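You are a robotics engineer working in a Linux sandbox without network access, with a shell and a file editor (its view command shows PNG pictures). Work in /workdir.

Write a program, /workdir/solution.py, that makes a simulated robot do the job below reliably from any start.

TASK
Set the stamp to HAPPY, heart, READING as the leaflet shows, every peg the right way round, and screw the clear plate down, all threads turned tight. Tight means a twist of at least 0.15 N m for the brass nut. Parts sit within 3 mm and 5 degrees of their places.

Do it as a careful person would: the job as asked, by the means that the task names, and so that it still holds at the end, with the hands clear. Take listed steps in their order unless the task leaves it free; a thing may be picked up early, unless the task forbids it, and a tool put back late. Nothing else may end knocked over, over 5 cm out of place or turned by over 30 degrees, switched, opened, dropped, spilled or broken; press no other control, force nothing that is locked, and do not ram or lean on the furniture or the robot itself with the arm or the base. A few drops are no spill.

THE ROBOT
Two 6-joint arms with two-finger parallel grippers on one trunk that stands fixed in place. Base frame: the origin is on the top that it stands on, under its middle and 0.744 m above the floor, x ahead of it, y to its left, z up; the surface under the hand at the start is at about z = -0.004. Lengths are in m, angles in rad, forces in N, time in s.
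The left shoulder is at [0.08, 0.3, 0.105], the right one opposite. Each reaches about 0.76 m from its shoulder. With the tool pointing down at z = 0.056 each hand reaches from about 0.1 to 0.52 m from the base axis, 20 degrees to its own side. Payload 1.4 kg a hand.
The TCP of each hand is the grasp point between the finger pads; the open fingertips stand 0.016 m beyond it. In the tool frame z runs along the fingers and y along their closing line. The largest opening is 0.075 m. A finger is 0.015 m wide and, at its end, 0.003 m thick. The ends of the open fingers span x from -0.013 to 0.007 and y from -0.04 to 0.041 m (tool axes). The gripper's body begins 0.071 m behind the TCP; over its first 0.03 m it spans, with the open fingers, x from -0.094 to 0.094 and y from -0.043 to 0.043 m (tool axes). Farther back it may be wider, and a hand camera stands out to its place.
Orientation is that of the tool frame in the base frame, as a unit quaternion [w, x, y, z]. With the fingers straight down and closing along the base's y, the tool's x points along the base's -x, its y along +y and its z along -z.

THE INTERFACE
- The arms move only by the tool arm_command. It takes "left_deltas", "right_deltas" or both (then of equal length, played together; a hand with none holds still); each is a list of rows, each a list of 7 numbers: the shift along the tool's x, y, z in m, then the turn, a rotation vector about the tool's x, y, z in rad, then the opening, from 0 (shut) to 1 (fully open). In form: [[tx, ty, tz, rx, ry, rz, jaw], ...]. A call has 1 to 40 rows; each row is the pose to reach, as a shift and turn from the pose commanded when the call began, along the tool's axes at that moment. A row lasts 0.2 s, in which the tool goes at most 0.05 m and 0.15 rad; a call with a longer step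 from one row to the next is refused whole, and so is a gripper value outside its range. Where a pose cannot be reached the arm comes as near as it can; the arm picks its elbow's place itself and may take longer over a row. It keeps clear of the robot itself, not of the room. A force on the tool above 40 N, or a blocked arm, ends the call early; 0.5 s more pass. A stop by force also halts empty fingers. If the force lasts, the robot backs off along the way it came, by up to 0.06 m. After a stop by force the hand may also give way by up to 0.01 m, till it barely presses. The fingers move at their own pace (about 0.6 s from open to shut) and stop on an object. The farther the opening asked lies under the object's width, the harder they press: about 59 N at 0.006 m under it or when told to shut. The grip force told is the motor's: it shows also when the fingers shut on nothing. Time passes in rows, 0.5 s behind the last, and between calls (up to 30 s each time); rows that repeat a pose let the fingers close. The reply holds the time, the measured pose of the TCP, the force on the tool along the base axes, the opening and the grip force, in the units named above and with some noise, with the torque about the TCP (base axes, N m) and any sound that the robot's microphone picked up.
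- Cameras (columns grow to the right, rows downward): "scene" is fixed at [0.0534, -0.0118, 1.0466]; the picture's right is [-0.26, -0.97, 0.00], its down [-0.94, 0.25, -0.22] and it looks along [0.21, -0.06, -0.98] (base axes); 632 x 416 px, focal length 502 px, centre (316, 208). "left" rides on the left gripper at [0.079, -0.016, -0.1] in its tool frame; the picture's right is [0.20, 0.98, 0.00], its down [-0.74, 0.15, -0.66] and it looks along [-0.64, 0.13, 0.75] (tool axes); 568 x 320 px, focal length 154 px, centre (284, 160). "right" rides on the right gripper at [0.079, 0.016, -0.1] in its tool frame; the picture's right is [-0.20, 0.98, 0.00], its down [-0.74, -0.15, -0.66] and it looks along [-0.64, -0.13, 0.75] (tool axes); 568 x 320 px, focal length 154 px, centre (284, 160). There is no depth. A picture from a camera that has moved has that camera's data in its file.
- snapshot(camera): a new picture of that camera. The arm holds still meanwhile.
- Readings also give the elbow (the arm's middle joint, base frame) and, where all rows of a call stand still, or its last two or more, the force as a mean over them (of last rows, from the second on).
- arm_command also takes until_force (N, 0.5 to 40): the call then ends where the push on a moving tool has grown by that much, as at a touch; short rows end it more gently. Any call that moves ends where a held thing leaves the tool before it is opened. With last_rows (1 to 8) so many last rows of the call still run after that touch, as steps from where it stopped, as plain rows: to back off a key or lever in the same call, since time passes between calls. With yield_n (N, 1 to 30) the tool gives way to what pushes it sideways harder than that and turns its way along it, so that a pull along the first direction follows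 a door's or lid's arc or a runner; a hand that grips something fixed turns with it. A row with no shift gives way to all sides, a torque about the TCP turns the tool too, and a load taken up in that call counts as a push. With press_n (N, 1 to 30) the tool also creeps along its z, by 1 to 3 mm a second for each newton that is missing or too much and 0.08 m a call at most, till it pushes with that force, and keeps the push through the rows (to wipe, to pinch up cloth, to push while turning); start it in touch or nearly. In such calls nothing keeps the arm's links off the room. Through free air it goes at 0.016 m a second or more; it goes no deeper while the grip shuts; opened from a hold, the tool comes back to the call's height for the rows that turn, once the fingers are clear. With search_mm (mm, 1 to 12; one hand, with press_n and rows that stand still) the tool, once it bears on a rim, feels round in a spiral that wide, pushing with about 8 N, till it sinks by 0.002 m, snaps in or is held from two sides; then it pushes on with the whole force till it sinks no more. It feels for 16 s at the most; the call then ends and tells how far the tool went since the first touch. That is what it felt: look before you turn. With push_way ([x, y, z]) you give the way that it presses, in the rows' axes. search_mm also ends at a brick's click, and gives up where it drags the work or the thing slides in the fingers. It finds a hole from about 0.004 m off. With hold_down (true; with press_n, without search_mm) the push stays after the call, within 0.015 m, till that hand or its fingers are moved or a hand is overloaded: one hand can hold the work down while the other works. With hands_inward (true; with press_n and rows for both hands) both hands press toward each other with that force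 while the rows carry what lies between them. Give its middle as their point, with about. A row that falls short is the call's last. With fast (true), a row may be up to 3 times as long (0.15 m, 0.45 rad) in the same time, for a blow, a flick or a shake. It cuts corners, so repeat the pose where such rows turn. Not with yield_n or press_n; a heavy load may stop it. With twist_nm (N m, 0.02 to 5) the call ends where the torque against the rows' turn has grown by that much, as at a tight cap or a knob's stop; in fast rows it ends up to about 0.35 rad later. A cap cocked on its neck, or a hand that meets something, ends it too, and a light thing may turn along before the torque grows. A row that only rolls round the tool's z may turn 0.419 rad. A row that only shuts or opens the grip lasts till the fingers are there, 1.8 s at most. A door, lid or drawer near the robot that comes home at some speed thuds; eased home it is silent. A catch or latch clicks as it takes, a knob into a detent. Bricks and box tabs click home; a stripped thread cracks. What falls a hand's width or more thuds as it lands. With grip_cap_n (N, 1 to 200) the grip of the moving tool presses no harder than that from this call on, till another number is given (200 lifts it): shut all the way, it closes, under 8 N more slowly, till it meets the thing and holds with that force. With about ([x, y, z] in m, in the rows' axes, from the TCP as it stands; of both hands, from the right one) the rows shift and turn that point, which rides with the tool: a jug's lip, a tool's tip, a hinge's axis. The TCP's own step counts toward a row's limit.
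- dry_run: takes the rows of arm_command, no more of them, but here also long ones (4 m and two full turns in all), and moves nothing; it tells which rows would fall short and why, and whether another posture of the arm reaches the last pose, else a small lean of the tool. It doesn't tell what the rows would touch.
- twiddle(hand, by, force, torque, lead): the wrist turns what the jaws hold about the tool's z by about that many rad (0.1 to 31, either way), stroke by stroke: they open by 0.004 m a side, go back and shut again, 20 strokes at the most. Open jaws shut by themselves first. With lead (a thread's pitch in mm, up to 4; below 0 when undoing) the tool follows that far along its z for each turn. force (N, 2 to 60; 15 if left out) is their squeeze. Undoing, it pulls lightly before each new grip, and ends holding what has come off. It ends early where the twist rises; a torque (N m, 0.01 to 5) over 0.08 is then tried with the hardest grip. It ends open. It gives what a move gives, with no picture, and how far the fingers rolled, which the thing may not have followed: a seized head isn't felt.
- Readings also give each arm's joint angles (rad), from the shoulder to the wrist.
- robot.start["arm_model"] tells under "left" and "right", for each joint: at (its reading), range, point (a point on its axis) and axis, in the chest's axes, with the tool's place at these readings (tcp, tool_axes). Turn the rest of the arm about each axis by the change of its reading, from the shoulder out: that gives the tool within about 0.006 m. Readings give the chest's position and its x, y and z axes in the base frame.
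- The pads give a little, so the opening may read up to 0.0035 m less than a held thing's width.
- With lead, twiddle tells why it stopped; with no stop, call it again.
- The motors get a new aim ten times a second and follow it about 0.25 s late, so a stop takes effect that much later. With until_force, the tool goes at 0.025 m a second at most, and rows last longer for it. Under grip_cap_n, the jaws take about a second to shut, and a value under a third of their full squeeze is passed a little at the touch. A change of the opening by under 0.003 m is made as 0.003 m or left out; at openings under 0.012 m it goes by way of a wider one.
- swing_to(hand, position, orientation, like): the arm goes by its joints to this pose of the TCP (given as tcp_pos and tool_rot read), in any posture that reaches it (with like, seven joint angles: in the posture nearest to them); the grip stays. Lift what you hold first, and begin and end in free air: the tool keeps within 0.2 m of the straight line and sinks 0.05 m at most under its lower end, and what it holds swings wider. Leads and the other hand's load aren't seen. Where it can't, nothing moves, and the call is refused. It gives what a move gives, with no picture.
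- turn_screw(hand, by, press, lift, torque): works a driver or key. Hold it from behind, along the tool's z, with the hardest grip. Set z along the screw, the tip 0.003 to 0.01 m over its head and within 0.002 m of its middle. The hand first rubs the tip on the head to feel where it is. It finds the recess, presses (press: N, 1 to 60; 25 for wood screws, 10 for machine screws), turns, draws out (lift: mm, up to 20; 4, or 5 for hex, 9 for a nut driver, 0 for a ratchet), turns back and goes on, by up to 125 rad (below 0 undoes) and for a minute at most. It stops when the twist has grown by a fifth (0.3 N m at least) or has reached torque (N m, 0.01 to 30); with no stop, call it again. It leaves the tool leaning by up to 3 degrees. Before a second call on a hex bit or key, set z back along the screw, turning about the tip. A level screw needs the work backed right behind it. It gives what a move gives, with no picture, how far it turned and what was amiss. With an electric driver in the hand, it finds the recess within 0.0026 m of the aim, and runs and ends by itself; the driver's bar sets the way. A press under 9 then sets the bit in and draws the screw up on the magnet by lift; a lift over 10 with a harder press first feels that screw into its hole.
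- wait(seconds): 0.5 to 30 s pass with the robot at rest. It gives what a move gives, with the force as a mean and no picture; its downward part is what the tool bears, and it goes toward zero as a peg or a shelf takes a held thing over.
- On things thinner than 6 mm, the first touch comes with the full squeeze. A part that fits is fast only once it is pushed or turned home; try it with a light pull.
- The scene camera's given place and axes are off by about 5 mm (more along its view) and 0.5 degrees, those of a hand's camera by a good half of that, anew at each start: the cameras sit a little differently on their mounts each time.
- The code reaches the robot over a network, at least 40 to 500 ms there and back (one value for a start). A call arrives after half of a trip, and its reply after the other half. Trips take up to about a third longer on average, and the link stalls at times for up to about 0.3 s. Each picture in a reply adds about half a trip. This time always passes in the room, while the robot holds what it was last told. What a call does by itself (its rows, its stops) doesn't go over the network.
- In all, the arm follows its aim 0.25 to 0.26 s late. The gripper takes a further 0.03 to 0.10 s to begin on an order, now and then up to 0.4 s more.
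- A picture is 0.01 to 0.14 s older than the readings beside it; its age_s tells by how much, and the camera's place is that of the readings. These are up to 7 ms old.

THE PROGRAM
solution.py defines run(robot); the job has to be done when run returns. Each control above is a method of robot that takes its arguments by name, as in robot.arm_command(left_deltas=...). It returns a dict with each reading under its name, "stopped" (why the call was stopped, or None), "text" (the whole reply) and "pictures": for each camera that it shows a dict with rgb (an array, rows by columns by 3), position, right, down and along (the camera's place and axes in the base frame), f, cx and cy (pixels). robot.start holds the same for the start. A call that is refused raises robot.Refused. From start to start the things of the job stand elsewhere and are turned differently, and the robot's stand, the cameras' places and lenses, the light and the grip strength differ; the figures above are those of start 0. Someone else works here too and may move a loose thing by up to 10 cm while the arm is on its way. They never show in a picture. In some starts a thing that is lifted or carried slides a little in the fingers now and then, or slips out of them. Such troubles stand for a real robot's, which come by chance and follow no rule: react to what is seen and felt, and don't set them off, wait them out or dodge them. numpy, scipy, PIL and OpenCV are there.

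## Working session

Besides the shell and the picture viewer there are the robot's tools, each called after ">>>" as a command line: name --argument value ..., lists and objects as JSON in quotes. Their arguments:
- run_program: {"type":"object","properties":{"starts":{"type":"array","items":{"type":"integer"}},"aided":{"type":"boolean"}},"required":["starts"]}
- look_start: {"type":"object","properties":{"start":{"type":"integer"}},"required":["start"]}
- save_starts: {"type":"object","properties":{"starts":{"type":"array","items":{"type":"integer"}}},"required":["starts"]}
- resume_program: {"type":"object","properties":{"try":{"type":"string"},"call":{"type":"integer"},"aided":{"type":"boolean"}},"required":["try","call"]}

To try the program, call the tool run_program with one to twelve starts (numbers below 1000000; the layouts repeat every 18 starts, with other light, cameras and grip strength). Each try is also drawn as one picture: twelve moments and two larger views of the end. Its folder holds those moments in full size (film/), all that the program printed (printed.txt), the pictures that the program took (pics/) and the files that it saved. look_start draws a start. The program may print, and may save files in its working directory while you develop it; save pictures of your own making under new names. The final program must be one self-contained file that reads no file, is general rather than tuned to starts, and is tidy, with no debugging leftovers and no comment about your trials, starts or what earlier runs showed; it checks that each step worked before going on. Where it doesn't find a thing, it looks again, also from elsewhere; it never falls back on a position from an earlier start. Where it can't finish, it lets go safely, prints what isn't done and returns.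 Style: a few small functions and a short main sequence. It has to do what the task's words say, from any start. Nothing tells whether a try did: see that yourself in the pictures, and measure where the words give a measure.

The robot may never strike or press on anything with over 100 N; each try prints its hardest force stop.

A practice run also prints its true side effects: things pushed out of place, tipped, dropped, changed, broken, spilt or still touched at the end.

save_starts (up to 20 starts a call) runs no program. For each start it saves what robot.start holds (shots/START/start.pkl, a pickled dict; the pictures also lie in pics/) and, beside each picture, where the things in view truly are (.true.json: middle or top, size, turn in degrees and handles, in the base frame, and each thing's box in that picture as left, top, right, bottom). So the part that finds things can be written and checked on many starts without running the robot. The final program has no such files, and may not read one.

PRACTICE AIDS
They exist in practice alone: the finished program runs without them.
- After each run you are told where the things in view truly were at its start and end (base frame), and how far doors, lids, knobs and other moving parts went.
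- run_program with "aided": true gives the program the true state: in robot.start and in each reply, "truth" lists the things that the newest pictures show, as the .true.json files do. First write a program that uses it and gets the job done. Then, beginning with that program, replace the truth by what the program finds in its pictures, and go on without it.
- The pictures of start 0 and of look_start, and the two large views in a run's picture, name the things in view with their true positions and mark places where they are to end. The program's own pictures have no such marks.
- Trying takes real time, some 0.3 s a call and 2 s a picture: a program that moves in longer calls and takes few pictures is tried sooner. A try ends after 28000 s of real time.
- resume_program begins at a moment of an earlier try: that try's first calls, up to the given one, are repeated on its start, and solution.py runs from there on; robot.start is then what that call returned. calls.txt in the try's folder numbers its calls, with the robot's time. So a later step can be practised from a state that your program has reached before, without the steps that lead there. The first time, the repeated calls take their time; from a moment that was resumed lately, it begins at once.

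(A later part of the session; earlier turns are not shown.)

```bash
cd /workdir; mkdir -p dev; cat > dev/kin.py <<'E'
import numpy as np
from scipy.spatial.transform import Rotation as Rot
import cv2

def rotv(v):
    return cv2.Rodrigues(np.asarray(v, float))[0]
def logr(R):
    return Rot.from_matrix(R).as_rotvec()
def pose(R, p):
    T = np.eye(4); T[:3, :3] = R; T[:3, 3] = p
    return T
def inv(T):
    return pose(T[:3, :3].T, -T[:3, :3].T @ T[:3, 3])
def rz(a): return rotv([0, 0, a])
DOWN = np.diag([-1., 1., -1.])
def down(p, yaw): return pose(rz(yaw) @ DOWN, p)

class Chain:
    def __init__(self, start, side):
        m = start["arm_model"][side]
        use = [0, 1, 3, 4, 5, 6]
        chest = np.array(start["chest position"])
        self.at = np.array(m["at"])[use]
        self.lo, self.hi = np.array(m["range"])[use].T
        self.point = np.array(m["point"])[use] + chest
        ax = np.array(m["axis"])[use]
        self.axis = ax / np.linalg.norm(ax, axis=1)[:, None]
        self.home = pose(Rot.from_matrix(np.array(m["tool_axes"]).T).as_matrix(), np.array(m["tcp"]) + chest)
    def fk(self, q, jac=False):
        T = np.eye(4); A = []; P = []
        for a, p, d in zip(self.axis, self.point, q - self.at):
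            A.append(T[:3, :3] @ a); P.append(T[:3, :3] @ p + T[:3, 3])
            R = rotv(a * d)
            T = T @ pose(R, p - R @ p)
        T = T @ self.home
        if not jac: return T
        A = np.array(A); P = np.array(P)
        return T, np.vstack([np.cross(A, T[:3, 3] - P).T, A.T])
    def ik(self, G, q=None):
        q = self.at.copy() if q is None else q.copy()
        for _ in range(60):
            T, J = self.fk(q, True)
            e = np.r_[G[:3, 3] - T[:3, 3], logr(G[:3, :3] @ T[:3, :3].T)]
            if np.abs(e).max() < 1e-5: return q
            d = np.linalg.solve(J.T @ J + 1e-5 * np.eye(6), J.T @ e)
            q = q + d * min(1, 0.4 / np.abs(d).max())
        return None
E
cd dev; python3 -c "
from kin import *
import pickle
np.set_printoptions(precision=3,suppress=True,linewidth=200)
d=pickle.load(open('../shots/0/start.pkl','rb'))
c=Chain(d,'right')
print(c.home, Rot.from_quat(d['right_tool_rot'],scalar_first=True).as_matrix())
for z in (0.01,0.05,0.1,0.15,0.2):
  print('z',z)
  for r in (0.05,0.08,0.12,0.2,0.3,0.4,0.45,0.47,0.48,0.49,0.5):
    q=c.ik(down([0.06+r,-0.3,z],0))
    print('  ',r,q if q is None else (q[1:4], bool(((q>c.lo)&(q<c.hi)).all())))
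for i in range(18):
  d=pickle.load(open(f'../shots/{i}/start.pkl','rb')); print(i,d['left_tcp_pos'],d['right_tcp_pos'],d['left_joint angles'])
"
```

```text
[[-1.     0.003 -0.031  0.396]
 [ 0.002  1.     0.012 -0.295]
 [ 0.032  0.012 -0.999  0.124]
 [ 0.     0.     0.     1.   ]] [[-0.999  0.002 -0.032]
 [ 0.002  1.     0.012]
 [ 0.032  0.012 -0.999]]
z 0.01
   0.05 (array([-0.71 ,  2.741,  1.111]), True)
   0.08 (array([-0.534,  2.676,  0.999]), True)
   0.12 (array([-0.329,  2.568,  0.903]), True)
   0.2 (array([0.006, 2.295, 0.84 ]), True)
   0.3 (array([0.361, 1.865, 0.915]), True)
   0.4 (array([0.735, 1.279, 1.128]), True)
   0.45 (array([0.998, 0.805, 1.339]), True)
   0.47 (array([1.217, 0.38 , 1.545]), False)
   0.48 None
   0.49 None
   0.5 None
z 0.05
   0.05 (array([-0.74 ,  2.59 ,  1.292]), True)
   0.08 (array([-0.585,  2.535,  1.191]), True)
   0.12 (array([-0.393,  2.439,  1.096]), True)
   0.2 (array([-0.059,  2.186,  1.015]), True)
   0.3 (array([0.311, 1.766, 1.065]), True)
   0.4 (array([0.711, 1.159, 1.272]), True)
   0.45 (array([1.035, 0.576, 1.531]), True)
   0.47 None
   0.48 None
   0.49 None
   0.5 None
z 0.1
   0.05 (array([-0.726,  2.387,  1.481]), True)
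   0.08 (array([-0.593,  2.34 ,  1.395]), True)
   0.12 (array([-0.422,  2.255,  1.308]), True)
   0.2 (array([-0.101,  2.021,  1.221]), True)
   0.3 (array([0.279, 1.607, 1.256]), True)
   0.4 (array([0.723, 0.94 , 1.478]), True)
   0.45 None
   0.47 None
   0.48 None
   0.49 None
   0.5 None
z 0.15
   0.05 (array([-0.677,  2.168,  1.65 ]), False)
   0.08 (array([-0.561,  2.125,  1.577]), False)
   0.12 (array([-0.407,  2.048,  1.501]), True)
   0.2 (array([-0.103,  1.824,  1.42 ]), True)
   0.3 (array([0.284, 1.401, 1.457]), True)
   0.4 (array([0.841, 0.524, 1.777]), False)
   0.45 None
   0.47 None
   0.48 None
   0.49 None
   0.5 None
z 0.2
   0.05 (array([-0.6  ,  1.928,  1.814]), False)
   0.08 (array([-0.498,  1.887,  1.752]), False)
   0.12 (array([-0.357,  1.813,  1.686]), False)
   0.2 (array([-0.067,  1.59 ,  1.619]), False)
   0.3 (array([0.336, 1.128, 1.678]), False)
   0.4 None
   0.45 None
   0.47 None
   0.48 None
   0.49 None
   0.5 None
0 [0.3987, 0.2941, 0.1234] [0.3954, -0.2948, 0.1236] [0.01, 0.44, 0.0, 1.293, 1.412, 1.56, 0.012]
1 [0.3926, 0.2952, 0.1168] [0.3976, -0.2942, 0.1206] [0.009, 0.436, 0.0, 1.328, 1.407, 1.562, 0.012]
2 [0.3956, 0.2949, 0.1212] [0.3981, -0.2947, 0.1191] [0.009, 0.438, 0.0, 1.307, 1.414, 1.56, 0.01]
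3 [0.3983, 0.295, 0.1231] [0.3947, -0.2942, 0.128] [0.009, 0.442, 0.0, 1.293, 1.414, 1.56, 0.009]
4 [0.397, 0.2947, 0.1146] [0.4, -0.2953, 0.1193] [0.01, 0.438, 0.0, 1.333, 1.382, 1.564, 0.01]
5 [0.3972, 0.2942, 0.1209] [0.3943, -0.2952, 0.1269] [0.01, 0.44, 0.0, 1.304, 1.41, 1.559, 0.014]
6 [0.3965, 0.2944, 0.1148] [0.1886, -0.6308, 0.1174] [0.009, 0.438, 0.0, 1.332, 1.386, 1.559, 0.01]
7 [0.3992, 0.2942, 0.1104] [0.3986, -0.2942, 0.1221] [0.009, 0.436, 0.0, 1.347, 1.36, 1.557, 0.01]
8 [0.3979, 0.2947, 0.1158] [0.3969, -0.2945, 0.1203] [0.01, 0.438, 0.0, 1.326, 1.384, 1.562, 0.012]
9 [0.3976, 0.2935, 0.1252] [0.3978, -0.2944, 0.1249] [0.01, 0.44, 0.0, 1.286, 1.424, 1.557, 0.01]
10 [0.3989, 0.295, 0.113] [0.398, -0.2946, 0.1198] [0.009, 0.44, 0.0, 1.337, 1.372, 1.56, 0.01]
11 [0.3927, 0.2946, 0.1263] [0.3949, -0.2955, 0.128] [0.009, 0.44, 0.0, 1.286, 1.445, 1.56, 0.012]
12 [0.3976, 0.2943, 0.1253] [0.3964, -0.2943, 0.1232] [0.01, 0.442, 0.0, 1.285, 1.426, 1.56, 0.012]
13 [0.3983, 0.2957, 0.1255] [0.3949, -0.2949, 0.1251] [0.009, 0.443, 0.0, 1.281, 1.426, 1.566, 0.012]
14 [0.3979, 0.2943, 0.1094] [0.3974, -0.2951, 0.1203] [0.01, 0.436, 0.0, 1.353, 1.36, 1.559, 0.01]
15 [0.3984, 0.2941, 0.1188] [0.3984, -0.2946, 0.12] [0.01, 0.438, 0.0, 1.314, 1.395, 1.559, 0.01]
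16 [0.3981, 0.2946, 0.1154] [0.3985, -0.2953, 0.1201] [0.009, 0.438, 0.0, 1.33, 1.382, 1.56, 0.01]
17 [0.3988, 0.2946, 0.1174] [0.398, -0.2958, 0.1203] [0.009, 0.44, 0.0, 1.318, 1.389, 1.559, 0.01]
```

```bash
cd /workdir; cat > dev/exp_base.py <<'E'
import pickle, time
np.set_printoptions(precision=4, suppress=True, linewidth=200)
LOG = []
def meas(r, s):
    return pose(Rot.from_quat(r[s + "_tool_rot"], scalar_first=True).as_matrix(), r[s + "_tcp_pos"])
class Arm:
    def __init__(self, robot, side):
        self.robot, self.side = robot, side
        self.r = robot.start
        self.cmd = meas(self.r, side); self.jaw = 1.0
        try: self.chain = Chain(robot.start, side)
        except KeyError: pass
    @property
    def T(self): return meas(self.r, self.side)
    def note(self, tag, r):
        self.r = r; s = self.side
        e = self.T[:3, 3] - self.cmd[:3, 3]
        print(f"{tag:10s} t={r['clock']:.1f} {s[0]} p={self.T[:3,3]} e={np.round(e*1e3,1)} er={np.round(np.degrees(logr(self.T[:3,:3]@self.cmd[:3,:3].T)),1)} F={r[s+'_force']} M={r[s+'_ft_torque']} w={r[s+'_grip_width']} gf={r[s+'_grasp_force']} stop={r['stopped']} pics={list(r.get('pictures') or [])}")
        LOG.append(dict(tag=tag, side=s, cmd=self.cmd.copy(), r=r))
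        return r
    def swing(self, T):
        r = self.robot.swing_to(hand=self.side, position=T[:3, 3].tolist(), orientation=Rot.from_matrix(T[:3, :3]).as_quat(scalar_first=True).tolist())
        self.cmd = T.copy()
        return self.note("swing", r)
    def move(self, *Ts, jaw=None, step=0.03, turn=0.14, hold=0, tag="move", **kw):
        if jaw is not None: self.jaw = jaw
        rows = []; A = self.cmd
        for B in Ts:
            w = logr(A[:3, :3].T @ B[:3, :3]); d = B[:3, 3] - A[:3, 3]
            n = int(max(1, np.ceil(np.linalg.norm(d) / step), np.ceil(np.linalg.norm(w) / turn)))
            for k in range(1, n + 1):
                D = inv(self.cmd) @ pose(A[:3, :3] @ rotv(w * k / n), A[:3, 3] + d * k / n)
                rows.append([*D[:3, 3], *logr(D[:3, :3]), self.jaw])
            A = B
        rows += [rows[-1]] * hold
        r = self.robot.arm_command(**{self.side + "_deltas": [[float(x) for x in w] for w in rows]}, **kw)
        self.cmd = A.copy()
        return self.note(tag, r)
    def snap(self, cam=None, tag="snap"):
        r = self.robot.snapshot(camera=cam or self.side)
        LOG.append(dict(tag=tag, side=self.side, cmd=self.cmd.copy(), r=r, last=self.r))
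        return r
def run(robot):
    try: main(robot)
    finally: pickle.dump((robot.start, LOG), open("log.pkl", "wb"))
E
cat > dev/e1.py <<'E'
def main(robot):
    L, R = Arm(robot, "left"), Arm(robot, "right")
    print(dir(robot))
    r = R.move(R.cmd, hold=1); print(r["text"]); print(r.keys())
    print(robot.dry_run(right_deltas=[[-0.3,0,0,0,0,0,1]])["text"])
    r = R.swing(down([0.33, -0.15, 0.13], np.radians(13))); print(r["text"])
    r = R.snap(); print(r["text"], r.keys())
    for p in ([0.36, -0.06, 0.11], [0.33, -0.06, 0.09], [0.30, -0.06, 0.06]):
        R.move(down(p, np.radians(13)), jaw=0.4); R.snap()
    R.move(down([0.30, -0.06, 0.11], np.radians(13)), down([0.36, -0.24, 0.11], np.radians(9)), jaw=0); R.snap()
    R.move(down([0.35, -0.24, 0.08], np.radians(9)), jaw=0.4); R.snap()
    R.move(down([0.35, -0.24, 0.08], np.radians(99)), jaw=0.4); R.snap()
    R.move(down([0.35, -0.24, 0.12], np.radians(9)), jaw=0.4)
    for ax in range(3):
        for d in (1,1,1,1,1,1,-1,-1,-1,-1,-1,-1,-1,-1,-1,-1,1,1,1,1):
            T = R.cmd.copy(); T[ax, 3] += d * 0.002
            R.move(T, tag=f"ax{ax} {d}")
    # leaflet
    for p in ([0.5, -0.12, 0.09],[0.5, -0.0, 0.09],[0.53, -0.05, 0.2],[0.53, 0.03, 0.2]):
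        R.move(pose(rotv([0, -0.35, 0]) @ DOWN, [p[0]-0.04,p[1],p[2]+0.02]), jaw=1); R.snap()
    R.move(down([0.35, -0.3, 0.13], 0))
    L.swing(down([0.33, 0.2, 0.12], 0)); L.snap()
    L.move(down([0.29, 0.07, 0.07], np.radians(-60))); L.snap()
    L.move(down([0.29, 0.07, 0.07], np.radians(20))); L.snap()
    L.move(down([0.29, 0.07, 0.11], np.radians(20)), down([0.30, 0.33, 0.1], np.radians(4))); L.snap()
    L.move(down([0.27, 0.35, 0.1], np.radians(94))); L.snap()
    L.snap("scene")
E
cat dev/kin.py dev/exp_base.py dev/e1.py > solution.py
```

```text
(no output)
```

>>> run_program --starts '[0]' --aided true

```text
start 0: the program ran to its end; ended at 100 s after 97 calls; force stops 0; side effects: peg s is still touched; picture: runs/002_start0/film.png
truly, at the start (base frame, m): stamp holder middle [0.287, -0.06, 0.029], turned 13.0 degrees; letter a peg middle [0.314, 0.251, 0.024], turned -86.0 degrees; letter a peg middle [0.295, 0.087, 0.005], turned -176.0 degrees; letter d peg middle [0.269, 0.248, 0.024], turned -86.0 degrees; letter e peg middle [0.257, 0.045, 0.005], turned -117.0 degrees; letter g peg middle [0.274, 0.165, 0.024], turned -86.0 degrees; letter h peg middle [0.156, 0.23, 0.024], turned -80.0 degrees; letter i peg middle [0.191, 0.277, 0.024], turned 23.0 degrees; letter n peg middle [0.388, -0.192, 0.024], turned -81.0 degrees; letter p peg middle [0.456, -0.317, 0.024], turned -155.0 degrees; letter p peg middle [0.34, -0.166, 0.024], turned -76.0 degrees; letter r peg middle [0.35, -0.24, 0.024], turned -81.0 degrees; letter y peg middle [0.26, -0.265, 0.024], turned 176.0 degrees; heart peg middle [0.312, -0.288, 0.024], turned -81.0 degrees; press plate middle [0.268, 0.332, 0.03], turned 4.0 degrees; brass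 nut middle [0.469, -0.199, 0.009], turned 0.0 degrees
truly, at the end (base frame, m): stamp holder middle [0.287, -0.06, 0.029], turned 13.0 degrees; letter a peg middle [0.314, 0.251, 0.024], turned -86.0 degrees; letter a peg middle [0.295, 0.087, 0.005], turned -176.0 degrees; letter d peg middle [0.269, 0.248, 0.024], turned -86.0 degrees; letter e peg middle [0.257, 0.045, 0.005], turned -117.0 degrees; letter g peg middle [0.274, 0.165, 0.024], turned -86.0 degrees; letter h peg middle [0.156, 0.23, 0.024], turned -80.0 degrees; letter i peg middle [0.191, 0.277, 0.024], turned 23.0 degrees; letter n peg middle [0.371, -0.286, 0.024], turned -82.0 degrees; letter p peg middle [0.341, -0.187, 0.005], turned -10.0 degrees; letter r peg middle [0.331, -0.333, 0.024], turned -82.0 degrees; letter y peg middle [0.241, -0.356, 0.024], turned 174.0 degrees; heart peg middle [0.292, -0.38, 0.024], turned -82.0 degrees; press plate middle [0.268, 0.332, 0.03], turned 4.0 degrees; brass nut middle [0.451, -0.294, 0.009], turned -1.0 degrees; brass nut middle [0.278, -0.521, 0.006], turned -105.0 degrees
r=[-0.1  0.2  0.2] F=[0.9, 0.2, 1.1] M=[-0.03, 0.03, 0.0] w=0.0301 gf=0.2 stop=None pics=[]
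ax2 -1     t=71.7 r p=[ 0.3502 -0.2411  0.1144] e=[ 0.2 -1.1  2.4] er=[-0.1 -0.   0.2] F=[0.4, -0.1, 1.0] M=[-0.02, 0.01, 0.01] w=0.0301 gf=0.1 stop=None pics=[]
ax2 1      t=72.7 r p=[ 0.3501 -0.241   0.1145] e=[ 0.1 -1.   0.5] er=[-0.1 -0.   0.2] F=[0.3, 0.2, 0.1] M=[-0.01, 0.03, 0.0] w=0.0301 gf=0.0 stop=None pics=[]
ax2 1      t=73.6 r p=[ 0.35   -0.241   0.1145] e=[ 0.  -1.  -1.5] er=[-0.1  0.1  0.2] F=[-0.7, -0.5, 0.1] M=[0.0, 0.0, 0.02] w=0.0301 gf=0.0 stop=None pics=[]
ax2 1      t=74.6 r p=[ 0.3498 -0.241   0.1147] e=[-0.2 -1.  -3.3] er=[-0.1  0.1  0.2] F=[-1.0, -0.2, -1.6] M=[0.03, -0.04, 0.05] w=0.0301 gf=0.0 stop=None pics=[]
ax2 1      t=75.5 r p=[ 0.3509 -0.2411  0.1174] e=[ 0.9 -1.1 -2.6] er=[-0.1 -0.1  0.2] F=[-2.1, -1.5, -1.3] M=[-0.02, -0.04, -0.02] w=0.0301 gf=0.0 stop=None pics=[]
move       t=77.5 r p=[ 0.4548 -0.1219  0.1115] e=[-5.2 -1.9  1.5] er=[0.  0.8 0.5] F=[-5.0, -2.6, -1.0] M=[0.02, 0.01, 0.06] w=0.0749 gf=0.1 stop=None pics=[]
move       t=79.3 r p=[0.4588 0.0009 0.1153] e=[-1.2  0.9  5.3] er=[0.4 0.2 0.4] F=[-2.7, -2.1, -0.6] M=[0.01, 0.04, 0.03] w=0.0749 gf=0.1 stop=None pics=[]
move       t=80.7 r p=[ 0.463  -0.0024  0.1264] e=[-27.   47.6 -93.6] er=[ 0.8 -0.7 -0.1] F=[1.1, 1.9, 0.3] M=[0.02, 0.02, -0.03] w=0.0749 gf=0.2 stop=None pics=[]
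move       t=82.0 r p=[ 0.464  -0.0022  0.1262] e=[-26.  -32.2 -93.8] er=[ 1.1 -0.7 -0. ] F=[-1.2, -2.2, 0.6] M=[0.03, -0.05, 0.05] w=0.0749 gf=0.1 stop=None pics=[]
move       t=85.6 r p=[ 0.3339 -0.3263  0.0319] e=[-16.1 -26.3 -98.1] er=[ 1.6 -2.6  0.1] F=[1.2, 2.5, 2.9] M=[-0.1, 0.02, 0.01] w=0.0749 gf=0.0 stop=None pics=[]
swing      t=86.8 l p=[0.3304 0.1987 0.1189] e=[ 0.4 -1.3 -1.1] er=[-0.3  0.9 -0.1] F=[3.8, -0.9, 1.3] M=[-0.03, 0.06, -0.01] w=0.0749 gf=0.0 stop=None pics=[]
move       t=89.5 l p=[0.2864 0.0733 0.0711] e=[-3.6  3.3  1.1] er=[0.2 0.8 0.7] F=[-2.6, 2.0, -0.7] M=[0.0, 0.02, 0.02] w=0.0749 gf=0.1 stop=None pics=[]
move       t=92.5 l p=[0.2877 0.0689 0.0685] e=[-2.3 -1.1 -1.5] er=[ 0.4  0.8 -0.8] F=[2.2, -2.7, 0.0] M=[0.01, 0.05, -0.03] w=0.0749 gf=0.0 stop=None pics=[]
move       t=95.8 l p=[0.2963 0.3303 0.1006] e=[-3.7  0.3  0.6] er=[0.1 0.7 0.4] F=[0.6, -1.1, 0.5] M=[0.06, 0.06, 0.05] w=0.0749 gf=0.0 stop=None pics=[]
move       t=99.3 l p=[0.2726 0.3504 0.0996] e=[ 2.6  0.4 -0.4] er=[ 0.2  0.  -0.7] F=[1.5, 1.4, 1.2] M=[0.03, 0.0, -0.05] w=0.0749 gf=0.1 stop=None pics=[]
```

```bash
cd /workdir; ls runs/002_start0 runs/002_start0/pics; head -c 17000 runs/002_start0/printed.txt | cut -c1-175
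```

```text
runs/002_start0:
calls.txt
film
film.png
log.pkl
pics
printed.txt
solution.py

runs/002_start0/pics:
000_left.json
000_left.png
000_right.json
000_right.png
000_scene.json
000_scene.png
004_right.json
004_right.png
006_right.json
006_right.png
009_right.json
009_right.png
011_right.json
011_right.png
013_right.json
013_right.png
016_right.json
016_right.png
018_right.json
018_right.png
092_right.json
092_right.png
094_right.json
094_right.png
097_right.json
097_right.png
099_right.json
099_right.png
103_left.json
103_left.png
105_left.json
105_left.png
108_left.json
108_left.png
110_left.json
110_left.png
113_left.json
113_left.png
114_scene.json
114_scene.png
['Refused', '__class__', '__copy__', '__deepcopy__', '__delattr__', '__dict__', '__dir__', '__doc__', '__eq__', '__firstlineno__', '__format__', '__ge__', '__getattr__', '__ge
move       t=1.0 r p=[ 0.3954 -0.2946  0.1236] e=[0.  0.2 0. ] er=[0. 0. 0.] F=[-0.5, 0.7, -0.4] M=[0.05, -0.01, -0.01] w=0.0749 gf=0.1 stop=None pics=[]
clock: 1.0
left_tcp_pos: [0.3988, 0.2939, 0.1233]
left_tool_rot: [-0.002, -0.001, 1.0, -0.005]
left_force: [-0.1, 0.0, -0.5]
left_mean force: [-0.01, 0.16, 0.33]
left_ft_torque: [0.01, 0.02, 0.0]
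left_grip_width: 0.0749
left_grasp_force: 0.0
left_joint angles: [0.01, 0.44, 0.0, 1.293, 1.412, 1.56, 0.012]
left_elbow: [0.192, 0.2988, 0.3439]
right_tcp_pos: [0.3954, -0.2946, 0.1236]
right_tool_rot: [-0.016, 0.001, 1.0, 0.006]
right_force: [-0.5, 0.7, -0.4]
right_mean force: [0.26, 0.31, -0.02]
right_ft_torque: [0.05, -0.01, -0.01]
right_grip_width: 0.0749
right_grasp_force: 0.1
right_joint angles: [0.009, 0.454, 0.0, 1.278, 1.442, 1.559, 0.01]
right_elbow: [0.1962, -0.2991, 0.342]
right joints allow a turn about the tool's z of: [2.094, -2.094]
chest position: [-0.0001, 0.0001, 0.1051]
chest axes: [[1.0, 0.0, 0.0], [0.0, 1.0, 0.0], [0.0, 0.0, 1.0]]
dict_keys(['stopped', 'text', 'clock', 'left_tcp_pos', 'left_tool_rot', 'left_force', 'left_mean force', 'left_ft_torque', 'left_grip_width', 'left_grasp_force', 'left_joint a
right hand would fall short: row 1 (row 1: joint 4 at its end (1 is at the shoulder); short by 0.261 m and 0.0 rad; no clear posture reaches the last pose from here)
swing      t=2.6 r p=[ 0.331  -0.1476  0.1281] e=[ 1.   2.4 -1.9] er=[0.5 0.5 0.3] F=[2.9, 2.0, 1.8] M=[0.03, 0.09, 0.02] w=0.0749 gf=0.1 stop=None pics=[]
clock: 2.6
left_tcp_pos: [0.3988, 0.294, 0.1234]
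left_tool_rot: [-0.002, -0.001, 1.0, -0.005]
left_force: [0.4, 0.5, -0.3]
left_ft_torque: [-0.01, -0.01, 0.03]
left_grip_width: 0.0749
left_grasp_force: 0.1
left_joint angles: [0.01, 0.44, 0.0, 1.293, 1.412, 1.56, 0.012]
left_elbow: [0.192, 0.2988, 0.3439]
right_tcp_pos: [0.331, -0.1476, 0.1281]
right_tool_rot: [-0.004, -0.116, 0.993, 0.005]
right_force: [2.9, 2.0, 1.8]
right_ft_torque: [0.03, 0.09, 0.02]
right_grip_width: 0.0749
right_grasp_force: 0.1
right_joint angles: [0.471, 0.318, 0.0, 1.445, 1.382, 1.559, 0.239]
right_elbow: [0.1508, -0.2531, 0.3563]
chest position: [-0.0001, 0.0001, 0.1051]
chest axes: [[1.0, 0.0, 0.0], [0.0, 1.0, 0.0], [0.0, 0.0, 1.0]]
taken dict_keys(['stopped', 'text', 'taken', 'truth', 'pictures'])
move       t=4.5 r p=[ 0.3586 -0.0614  0.1121] e=[-1.4 -1.4  2.1] er=[ 0.8 -0.1  0.2] F=[-4.2, -3.0, -3.2] M=[0.07, 0.02, 0.04] w=0.0308 gf=0.0 stop=None pics=[]
move       t=6.0 r p=[ 0.3281 -0.0597  0.0896] e=[-1.9  0.3 -0.4] er=[-0.   1.   0.2] F=[4.1, 2.8, 1.4] M=[-0.02, 0.08, 0.01] w=0.0308 gf=0.1 stop=None pics=[]
move       t=7.5 r p=[ 0.2985 -0.0593  0.0579] e=[-1.5  0.7 -2.1] er=[-0.1  1.1  0.1] F=[3.7, 1.9, 0.8] M=[-0.02, 0.09, 0.02] w=0.0308 gf=0.2 stop=None pics=[]
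move       t=10.4 r p=[ 0.3583 -0.242   0.1069] e=[-1.7 -2.  -3.1] er=[-0.2  0.8 -0.4] F=[0.2, 1.3, 0.5] M=[-0.03, 0.03, -0.04] w=0.0 gf=46.1 stop=None pics=[]
move       t=11.9 r p=[ 0.3496 -0.2426  0.0772] e=[-0.4 -2.6 -2.8] er=[-0.2  0.9 -0.2] F=[3.3, -0.1, 0.5] M=[0.02, 0.05, 0.02] w=0.0301 gf=0.0 stop=None pics=[]
move       t=15.5 r p=[ 0.3493 -0.2412  0.0782] e=[-0.7 -1.2 -1.8] er=[-0.2  0.8 -0.6] F=[3.1, 1.2, 0.2] M=[-0.01, -0.02, -0.06] w=0.0301 gf=0.1 stop=None pics=[]
move       t=19.0 r p=[ 0.3496 -0.2382  0.1197] e=[-0.4  1.8 -0.3] er=[ 0.  -0.6  0.9] F=[-3.4, -0.2, -1.6] M=[-0.04, -0.01, 0.06] w=0.0301 gf=0.1 stop=None pics=[]
ax0 1      t=19.9 r p=[ 0.3515 -0.2386  0.1196] e=[-0.5  1.4 -0.4] er=[ 0.2 -0.7  0.6] F=[-2.4, 0.4, -1.4] M=[0.01, -0.04, 0.0] w=0.0301 gf=0.1 stop=None pics=[]
ax0 1      t=20.9 r p=[ 0.3535 -0.2389  0.1199] e=[-0.5  1.1 -0.1] er=[ 0.2 -0.6  0.5] F=[-2.6, -0.5, -0.8] M=[-0.01, -0.03, 0.03] w=0.0301 gf=0.0 stop=None pics=[]
ax0 1      t=21.8 r p=[ 0.3556 -0.2399  0.1191] e=[-0.4  0.1 -0.9] er=[ 0.  -0.5  0.2] F=[-2.8, 0.7, -0.9] M=[0.0, -0.04, -0.02] w=0.0301 gf=0.1 stop=None pics=[]
ax0 1      t=22.8 r p=[ 0.358  -0.2397  0.1197] e=[ 0.   0.3 -0.3] er=[ 0.2 -0.6  0.1] F=[-2.4, 0.7, -0.5] M=[-0.02, -0.04, 0.01] w=0.0301 gf=0.0 stop=None pics=[]
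ax0 1      t=23.7 r p=[ 0.3612 -0.2395  0.1203] e=[1.2 0.5 0.3] er=[ 0.2 -0.6  0.1] F=[-2.1, -0.1, -0.6] M=[-0.04, -0.03, -0.02] w=0.0301 gf=0.0 stop=None pics=[]
ax0 1      t=24.6 r p=[ 0.3617 -0.2397  0.1207] e=[-0.3  0.3  0.7] er=[ 0.  -0.6 -0.1] F=[-4.4, -1.5, -2.2] M=[0.01, -0.07, -0.02] w=0.0301 gf=0.1 stop=None pics=[]
ax0 -1     t=25.6 r p=[ 0.3621 -0.24    0.1207] e=[2.1 0.  0.7] er=[ 0.1 -0.7 -0.1] F=[-1.5, -0.1, -1.0] M=[0.03, -0.03, 0.01] w=0.0301 gf=0.1 stop=None pics=[]
ax0 -1     t=26.5 r p=[ 0.3616 -0.2401  0.1204] e=[ 3.6 -0.1  0.4] er=[ 0.1 -0.7 -0.1] F=[2.1, 0.6, 1.3] M=[-0.02, 0.04, -0.01] w=0.0301 gf=0.1 stop=None pics=[]
ax0 -1     t=27.5 r p=[ 0.3595 -0.2401  0.1185] e=[ 3.5 -0.1 -1.5] er=[-0.1 -0.2  0.1] F=[2.2, -0.1, 0.0] M=[-0.02, -0.02, 0.01] w=0.0301 gf=0.1 stop=None pics=[]
ax0 -1     t=28.4 r p=[ 0.3568 -0.2412  0.1174] e=[ 2.8 -1.2 -2.6] er=[-0.1  0.2  0.1] F=[4.0, 0.7, 0.4] M=[0.01, -0.05, 0.0] w=0.0301 gf=0.1 stop=None pics=[]
ax0 -1     t=29.3 r p=[ 0.3546 -0.2405  0.1175] e=[ 2.6 -0.5 -2.5] er=[-0.1  0.3  0.2] F=[1.7, 0.0, -0.2] M=[-0.04, -0.04, -0.04] w=0.0301 gf=0.2 stop=None pics=[]
ax0 -1     t=30.3 r p=[ 0.3521 -0.2413  0.118 ] e=[ 2.1 -1.3 -2. ] er=[-0.1  0.3  0.1] F=[1.9, 0.6, 0.8] M=[-0.02, -0.02, 0.02] w=0.0301 gf=0.1 stop=None pics=[]
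ax0 -1     t=31.2 r p=[ 0.3498 -0.2412  0.118 ] e=[ 1.8 -1.2 -2. ] er=[-0.2  0.4  0.2] F=[2.6, -0.5, 0.8] M=[0.0, 0.01, -0.01] w=0.0301 gf=0.0 stop=None pics=[]
ax0 -1     t=32.1 r p=[ 0.3475 -0.2417  0.1187] e=[ 1.5 -1.7 -1.3] er=[-0.1  0.3  0.2] F=[1.9, 0.4, 0.1] M=[0.0, 0.02, 0.05] w=0.0301 gf=0.1 stop=None pics=[]
ax0 -1     t=33.1 r p=[ 0.3457 -0.242   0.1186] e=[ 1.7 -2.  -1.4] er=[-0.2  0.4  0.2] F=[2.3, 0.6, 0.0] M=[-0.03, -0.02, 0.03] w=0.0301 gf=0.1 stop=None pics=[]
ax0 -1     t=34.0 r p=[ 0.343  -0.2417  0.1181] e=[ 1.  -1.7 -1.9] er=[-0.2  0.7  0.2] F=[2.8, 0.3, 0.9] M=[-0.01, 0.06, 0.03] w=0.0301 gf=0.1 stop=None pics=[]
ax0 1      t=35.0 r p=[ 0.343  -0.2416  0.118 ] e=[-1.  -1.6 -2. ] er=[-0.2  0.8  0.2] F=[0.0, -0.2, 0.3] M=[-0.02, 0.01, 0.03] w=0.0301 gf=0.1 stop=None pics=[]
ax0 1      t=35.9 r p=[ 0.3431 -0.2422  0.118 ] e=[-2.9 -2.2 -2. ] er=[-0.2  0.8  0.1] F=[-0.9, 0.5, -1.9] M=[0.0, 0.0, 0.01] w=0.0301 gf=0.0 stop=None pics=[]
ax0 1      t=36.8 r p=[ 0.3438 -0.2418  0.1186] e=[-4.2 -1.8 -1.4] er=[-0.2  0.6  0.1] F=[-0.8, 0.7, -1.5] M=[-0.03, 0.02, -0.01] w=0.0301 gf=0.0 stop=None pics=[]
ax0 1      t=37.8 r p=[ 0.3479 -0.2413  0.1208] e=[-2.1 -1.3  0.8] er=[-0.1 -0.1  0.1] F=[-2.5, -1.0, -1.3] M=[-0.02, -0.03, -0.01] w=0.0301 gf=0.1 stop=None pics=[]
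ax1 1      t=38.7 r p=[ 0.3488 -0.2399  0.1215] e=[-1.2 -1.9  1.5] er=[-0.1 -0.2  0.2] F=[-2.4, -2.0, -1.7] M=[0.0, -0.01, 0.05] w=0.0301 gf=0.1 stop=None pics=[]
ax1 1      t=39.7 r p=[ 0.349  -0.2392  0.1213] e=[-1.  -3.2  1.3] er=[-0.1 -0.2  0.2] F=[-3.3, -0.6, -1.7] M=[0.01, -0.02, 0.01] w=0.0301 gf=0.0 stop=None pics=[]
ax1 1      t=40.6 r p=[ 0.3484 -0.2363  0.1211] e=[-1.6 -2.3  1.1] er=[-0.1 -0.2  0.3] F=[-2.0, -0.7, -0.8] M=[-0.03, -0.02, 0.06] w=0.0301 gf=0.1 stop=None pics=[]
ax1 1      t=41.6 r p=[ 0.3484 -0.2341  0.121 ] e=[-1.6 -2.1  1. ] er=[-0.1 -0.2  0.3] F=[-2.9, -0.7, -1.5] M=[0.02, 0.0, 0.02] w=0.0301 gf=0.0 stop=None pics=[]
ax1 1      t=42.5 r p=[ 0.3484 -0.2322  0.1204] e=[-1.6 -2.2  0.4] er=[-0.1 -0.2  0.3] F=[-1.4, -1.3, 0.1] M=[0.03, 0.01, 0.04] w=0.0301 gf=0.1 stop=None pics=[]
ax1 1      t=43.5 r p=[ 0.3484 -0.2295  0.1201] e=[-1.6 -1.5  0.1] er=[-0.1 -0.1  0.2] F=[-1.2, 0.1, -1.4] M=[0.0, 0.02, -0.01] w=0.0301 gf=0.1 stop=None pics=[]
ax1 -1     t=44.4 r p=[ 0.3489 -0.2296  0.1205] e=[-1.1  0.4  0.5] er=[ 0.  -0.2  0.2] F=[-1.7, -0.4, -0.1] M=[0.01, -0.04, 0.04] w=0.0301 gf=0.1 stop=None pics=[]
ax1 -1     t=45.3 r p=[ 0.3492 -0.2308  0.1203] e=[-0.8  1.2  0.3] er=[-0.1 -0.2  0.1] F=[-1.8, 1.2, 0.0] M=[-0.04, 0.04, -0.03] w=0.0301 gf=0.0 stop=None pics=[]
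ax1 -1     t=46.3 r p=[ 0.3493 -0.2313  0.1203] e=[-0.7  2.7  0.3] er=[-0.1 -0.2  0.1] F=[-1.2, 0.2, -0.1] M=[0.03, 0.01, -0.01] w=0.0301 gf=0.1 stop=None pics=[]
ax1 -1     t=47.3 r p=[ 0.3498 -0.2337  0.1204] e=[-0.2  2.3  0.4] er=[-0.1 -0.2 -0.1] F=[-0.2, -0.6, 0.5] M=[0.01, -0.04, -0.03] w=0.0301 gf=0.1 stop=None pics=[]
ax1 -1     t=48.2 r p=[ 0.3501 -0.2358  0.1206] e=[0.1 2.2 0.6] er=[-0.1 -0.2 -0.1] F=[-0.5, -0.1, 0.2] M=[0.01, 0.01, 0.01] w=0.0301 gf=0.0 stop=None pics=[]
ax1 -1     t=49.2 r p=[ 0.3503 -0.2381  0.1201] e=[0.3 1.9 0.1] er=[-0.1 -0.1 -0.1] F=[0.6, 1.2, -0.3] M=[0.01, 0.02, -0.02] w=0.0301 gf=0.0 stop=None pics=[]
ax1 -1     t=50.1 r p=[ 0.3505 -0.2408  0.1196] e=[ 0.5  1.2 -0.4] er=[-0.1 -0.1 -0.1] F=[1.5, 0.5, 0.2] M=[0.04, -0.01, -0.03] w=0.0301 gf=0.1 stop=None pics=[]
ax1 -1     t=51.1 r p=[ 0.3506 -0.2424  0.1198] e=[ 0.6  1.6 -0.2] er=[-0.1 -0.  -0.2] F=[0.1, 0.9, 0.5] M=[-0.02, 0.01, -0.03] w=0.0301 gf=0.0 stop=None pics=[]
ax1 -1     t=52.0 r p=[ 0.351  -0.2438  0.1197] e=[ 1.   2.2 -0.3] er=[-0.1 -0.  -0.2] F=[1.2, 1.1, 0.7] M=[0.02, -0.03, -0.05] w=0.0301 gf=0.1 stop=None pics=[]
ax1 -1     t=52.9 r p=[ 0.3513 -0.2452  0.1198] e=[ 1.3  2.8 -0.2] er=[-0.1 -0.1 -0.1] F=[2.9, 0.7, 0.3] M=[-0.02, 0.01, -0.01] w=0.0301 gf=0.0 stop=None pics=[]
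ax1 1      t=53.9 r p=[ 0.3511 -0.2448  0.1198] e=[ 1.1  1.2 -0.2] er=[-0.1 -0.  -0.1] F=[0.3, 0.2, 0.9] M=[-0.02, 0.02, 0.01] w=0.0301 gf=0.1 stop=None pics=[]
ax1 1      t=54.8 r p=[ 0.3508 -0.2442  0.1198] e=[ 0.8 -0.2 -0.2] er=[-0.1 -0.   0.1] F=[2.3, 0.0, -0.2] M=[-0.01, -0.01, 0.03] w=0.0301 gf=0.1 stop=None pics=[]
ax1 1      t=55.8 r p=[ 0.3508 -0.2426  0.1197] e=[ 0.8 -0.6 -0.3] er=[-0.1 -0.   0.2] F=[0.8, -0.6, 0.9] M=[0.02, -0.03, 0.04] w=0.0301 gf=0.0 stop=None pics=[]
ax1 1      t=56.7 r p=[ 0.3506 -0.2414  0.1199] e=[ 0.6 -1.4 -0.1] er=[-0.1 -0.   0.2] F=[0.9, -0.4, 0.1] M=[0.01, 0.02, 0.0] w=0.0301 gf=0.0 stop=None pics=[]
ax2 1      t=57.6 r p=[ 0.3496 -0.2408  0.12  ] e=[-0.4 -0.8 -2. ] er=[-0.1  0.2  0.2] F=[-0.7, -1.0, -0.9] M=[0.03, -0.03, 0.01] w=0.0301 gf=0.0 stop=None pics=[]
ax2 1      t=58.6 r p=[ 0.3501 -0.2408  0.1219] e=[ 0.1 -0.8 -2.1] er=[-0.1  0.1  0.2] F=[-1.5, -0.1, -0.3] M=[0.03, -0.02, 0.0] w=0.0301 gf=0.0 stop=None pics=[]
ax2 1      t=59.5 r p=[ 0.3507 -0.2409  0.1239] e=[ 0.7 -0.9 -2.1] er=[-0.1 -0.1  0.2] F=[-0.5, -0.6, -0.8] M=[-0.01, -0.01, 0.01] w=0.0301 gf=0.1 stop=None pics=[]
ax2 1      t=60.4 r p=[ 0.3502 -0.2412  0.1255] e=[ 0.2 -1.2 -2.5] er=[-0.1  0.1  0.2] F=[-1.0, -0.3, -1.6] M=[-0.02, -0.05, 0.0] w=0.0301 gf=0.1 stop=None pics=[]
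ax2 1      t=61.4 r p=[ 0.3505 -0.2408  0.1277] e=[ 0.5 -0.8 -2.3] er=[-0.1 -0.   0.2] F=[-0.9, -0.6, -0.5] M=[0.04, -0.03, -0.03] w=0.0301 gf=0.2 stop=None pics=[]
ax2 1      t=62.3 r p=[ 0.3501 -0.2408  0.1284] e=[ 0.1 -0.8 -3.6] er=[-0.1 -0.   0.2] F=[-0.9, -1.5, -2.0] M=[0.01, -0.04, 0.02] w=0.0301 gf=0.1 stop=None pics=[]
ax2 -1     t=63.3 r p=[ 0.3503 -0.2409  0.1284] e=[ 0.3 -0.9 -1.6] er=[-0.1 -0.   0.2] F=[-0.7, 0.2, -1.5] M=[0.04, 0.0, 0.01] w=0.0301 gf=0.1 stop=None pics=[]
ax2 -1     t=64.2 r p=[ 0.3504 -0.2408  0.1283] e=[ 0.4 -0.8  0.3] er=[-0.1 -0.   0.2] F=[-0.5, -0.5, -0.2] M=[-0.02, 0.0, 0.01] w=0.0301 gf=0.2 stop=None pics=[]
ax2 -1     t=65.2 r p=[ 0.3505 -0.2412  0.128 ] e=[ 0.5 -1.2  2. ] er=[-0.1 -0.1  0.2] F=[0.4, 0.9, 1.1] M=[-0.05, 0.02, 0.01] w=0.0301 gf=0.1 stop=None pics=[]
ax2 -1     t=66.1 r p=[ 0.3498 -0.2409  0.1253] e=[-0.2 -0.9  1.3] er=[-0.1  0.2  0.2] F=[-1.0, -0.2, 0.7] M=[-0.02, 0.04, 0.05] w=0.0301 gf=0.0 stop=None pics=[]
ax2 -1     t=67.1 r p=[ 0.3505 -0.2406  0.1253] e=[ 0.5 -0.6  3.3] er=[-0.1 -0.1  0.2] F=[2.2, -0.2, 1.1] M=[0.0, 0.07, 0.05] w=0.0301 gf=0.0 stop=None pics=[]
ax2 -1     t=68.0 r p=[ 0.3503 -0.2408  0.1236] e=[ 0.3 -0.8  3.6] er=[-0.1 -0.   0.2] F=[0.6, -0.5, 0.8] M=[-0.01, 0.03, 0.03] w=0.0301 gf=0.0 stop=None pics=[]
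ax2 -1     t=68.9 r p=[ 0.3501 -0.2412  0.1216] e=[ 0.1 -1.2  3.6] er=[-0.1  0.1  0.2] F=[1.1, 0.3, 0.6] M=[-0.01, 0.03, -0.02] w=0.0301 gf=0.1 stop=None pics=[]
ax2 -1     t=69.8 r p=[ 0.3497 -0.2407  0.1184] e=[-0.3 -0.7  2.4] er=[-0.1  0.1  0.2] F=[1.1, 0.7, 0.5] M=[0.0, 0.08, 0.0] w=0.0301 gf=0.0 stop=None pics=[]
ax2 -1     t=70.8 r p=[ 0.3496 -0.241   0.1161] e=[-0.4 -1.   2.1] er=[-0.1  0.2  0.2] F=[0.9, 0.2, 1.1] M=[-0.03, 0.03, 0.0] w=0.0301 gf=0.2 stop=None pics=[]
ax2 -1     t=71.7 r p=[ 0.3502 -0.2411  0.1144] e=[ 0.2 -1.1  2.4] er=[-0.1 -0.   0.2] F=[0.4, -0.1, 1.0] M=[-0.02, 0.01, 0.01] w=0.0301 gf=0.1 stop=None pics=[]
ax2 1      t=72.7 r p=[ 0.3501 -0.241   0.1145] e=[ 0.1 -1.   0.5] er=[-0.1 -0.   0.2] F=[0.3, 0.2, 0.1] M=[-0.01, 0.03, 0.0] w=0.0301 gf=0.0 stop=None pics=[]
ax2 1      t=73.6 r p=[ 0.35   -0.241   0.1145] e=[ 0.  -1.  -1.5] er=[-0.1  0.1  0.2] F=[-0.7, -0.5, 0.1] M=[0.0, 0.0, 0.02] w=0.0301 gf=0.0 stop=None pics=[]
ax2 1      t=74.6 r p=[ 0.3498 -0.241   0.1147] e=[-0.2 -1.  -3.3] er=[-0.1  0.1  0.2] F=[-1.0, -0.2, -1.6] M=[0.03, -0.04, 0.05] w=0.0301 gf=0.0 stop=None pics=[]
ax2 1      t=75.5 r p=[ 0.3509 -0.2411  0.1174] e=[ 0.9 -1.1 -2.6] er=[-0.1 -0.1  0.2] F=[-2.1, -1.5, -1.3] M=[-0.02, -0.04, -0.02] w=0.0301 gf=0.0 stop=None pics=[]
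move       t=77.5 r p=[ 0.4548 -0.1219  0.1115] e=[-5.2 -1.9  1.5] er=[0.  0.8 0.5] F=[-5.0, -2.6, -1.0] M=[0.02, 0.01, 0.06] w=0.0749 gf=0.1 stop=None pics=[]
move       t=79.3 r p=[0.4588 0.0009 0.1153] e=[-1.2  0.9  5.3] er=[0.4 0.2 0.4] F=[-2.7, -2.1, -0.6] M=[0.01, 0.04, 0.03] w=0.0749 gf=0.1 stop=None pics=[]
move       t=80.7 r p=[ 0.463  -0.0024  0.1264] e=[-27.   47.6 -93.6] er=[ 0.8 -0.7 -0.1] F=[1.1, 1.9, 0.3] M=[0.02, 0.02, -0.03] w=0.0749 gf=0.2 stop=None pics=[]
move       t=82.0 r p=[ 0.464  -0.0022  0.1262] e=[-26.  -32.2 -93.8] er=[ 1.1 -0.7 -0. ] F=[-1.2, -2.2, 0.6] M=[0.03, -0.05, 0.05] w=0.0749 gf=0.1 stop=None pics=[]
move       t=85.6 r p=[ 0.3339 -0.3263  0.0319] e=[-16.1 -26.3 -98.1] er=[ 1.6 -2.6  0.1] F=[1.2, 2.5, 2.9] M=[-0.1, 0.02, 0.01] w=0.0749 gf=0.0 stop=None pics=[]
swing      t=86.8 l p=[0.3304 0.1987 0.1189] e=[ 0.4 -1.3 -1.1] er=[-0.3  0.9 -0.1] F=[3.8, -0.9, 1.3] M=[-0.03, 0.06, -0.01] w=0.0749 gf=0.0 stop=None pics=[]
move       t=89.5 l p=[0.2864 0.0733 0.0711] e=[-3.6  3.3  1.1] er=[0.2 0.8 0.7] F=[-2.6, 2.0, -0.7] M=[0.0, 0.02, 0.02] w=0.0749 gf=0.1 stop=None pics=[]
move       t=92.5 l p=[0.2877 0.0689 0.0685] e=[-2.3 -1.1 -1.5] er=[ 0.4  0.8 -0.8] F=[2.2, -2.7, 0.0] M=[0.01, 0.05, -0.03] w=0.0749 gf=0.0 stop=None pics=[]
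move       t=95.8 l p=[0.2963 0.3303 0.1006] e=[-3.7  0.3  0.6] er=[0.1 0.7 0.4] F=[0.6, -1.1, 0.5] M=[0.06, 0.06, 0.05] w=0.0749 gf=0.0 stop=None pics=[]
move       t=99.3 l p=[0.2726 0.3504 0.0996] e=[ 2.6  0.4 -0.4] er=[ 0.2  0.  -0.7] F=[1.5, 1.4, 1.2] M=[0.03, 0.0, -0.05] w=0.0749 gf=0.1 stop=None pics=[]
```

```bash
cd /workdir; cat > mont.py <<'E'
import sys,cv2,numpy as np
# mont.py out scale cols [crop=x0,y0,x1,y1] files...
out,s,cols=sys.argv[1],float(sys.argv[2]),int(sys.argv[3]); fs=sys.argv[4:]; crop=None
if fs[0].startswith('crop='): crop=list(map(int,fs[0][5:].split(','))); fs=fs[1:]
ims=[]
for f in fs:
    im=cv2.imread(f)
    if crop: im=im[crop[1]:crop[3],crop[0]:crop[2]]
    im=cv2.resize(im,None,fx=s,fy=s,interpolation=cv2.INTER_CUBIC if s>1 else cv2.INTER_AREA)
    if ims: im=cv2.resize(im,ims[0].shape[1::-1])
    cv2.putText(im,f.split('/')[-1][:-4],(3,im.shape[0]-5),0,0.5,(0,255,255),1); ims.append(im)
while len(ims)%cols: ims.append(ims[0]*0)
cv2.imwrite(out,np.vstack([np.hstack(ims[i:i+cols]) for i in range(0,len(ims),cols)]))
E
P=runs/002_start0/pics; python3 mont.py v/a.png 1.7 2 $P/{006,009,011,013,016,018}_right.png;  python3 mont.py v/b.png 1.7 2 $P/{092,094}_right.png $P/{105,108,110,113}_left.png
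```

```text
(no output)
```

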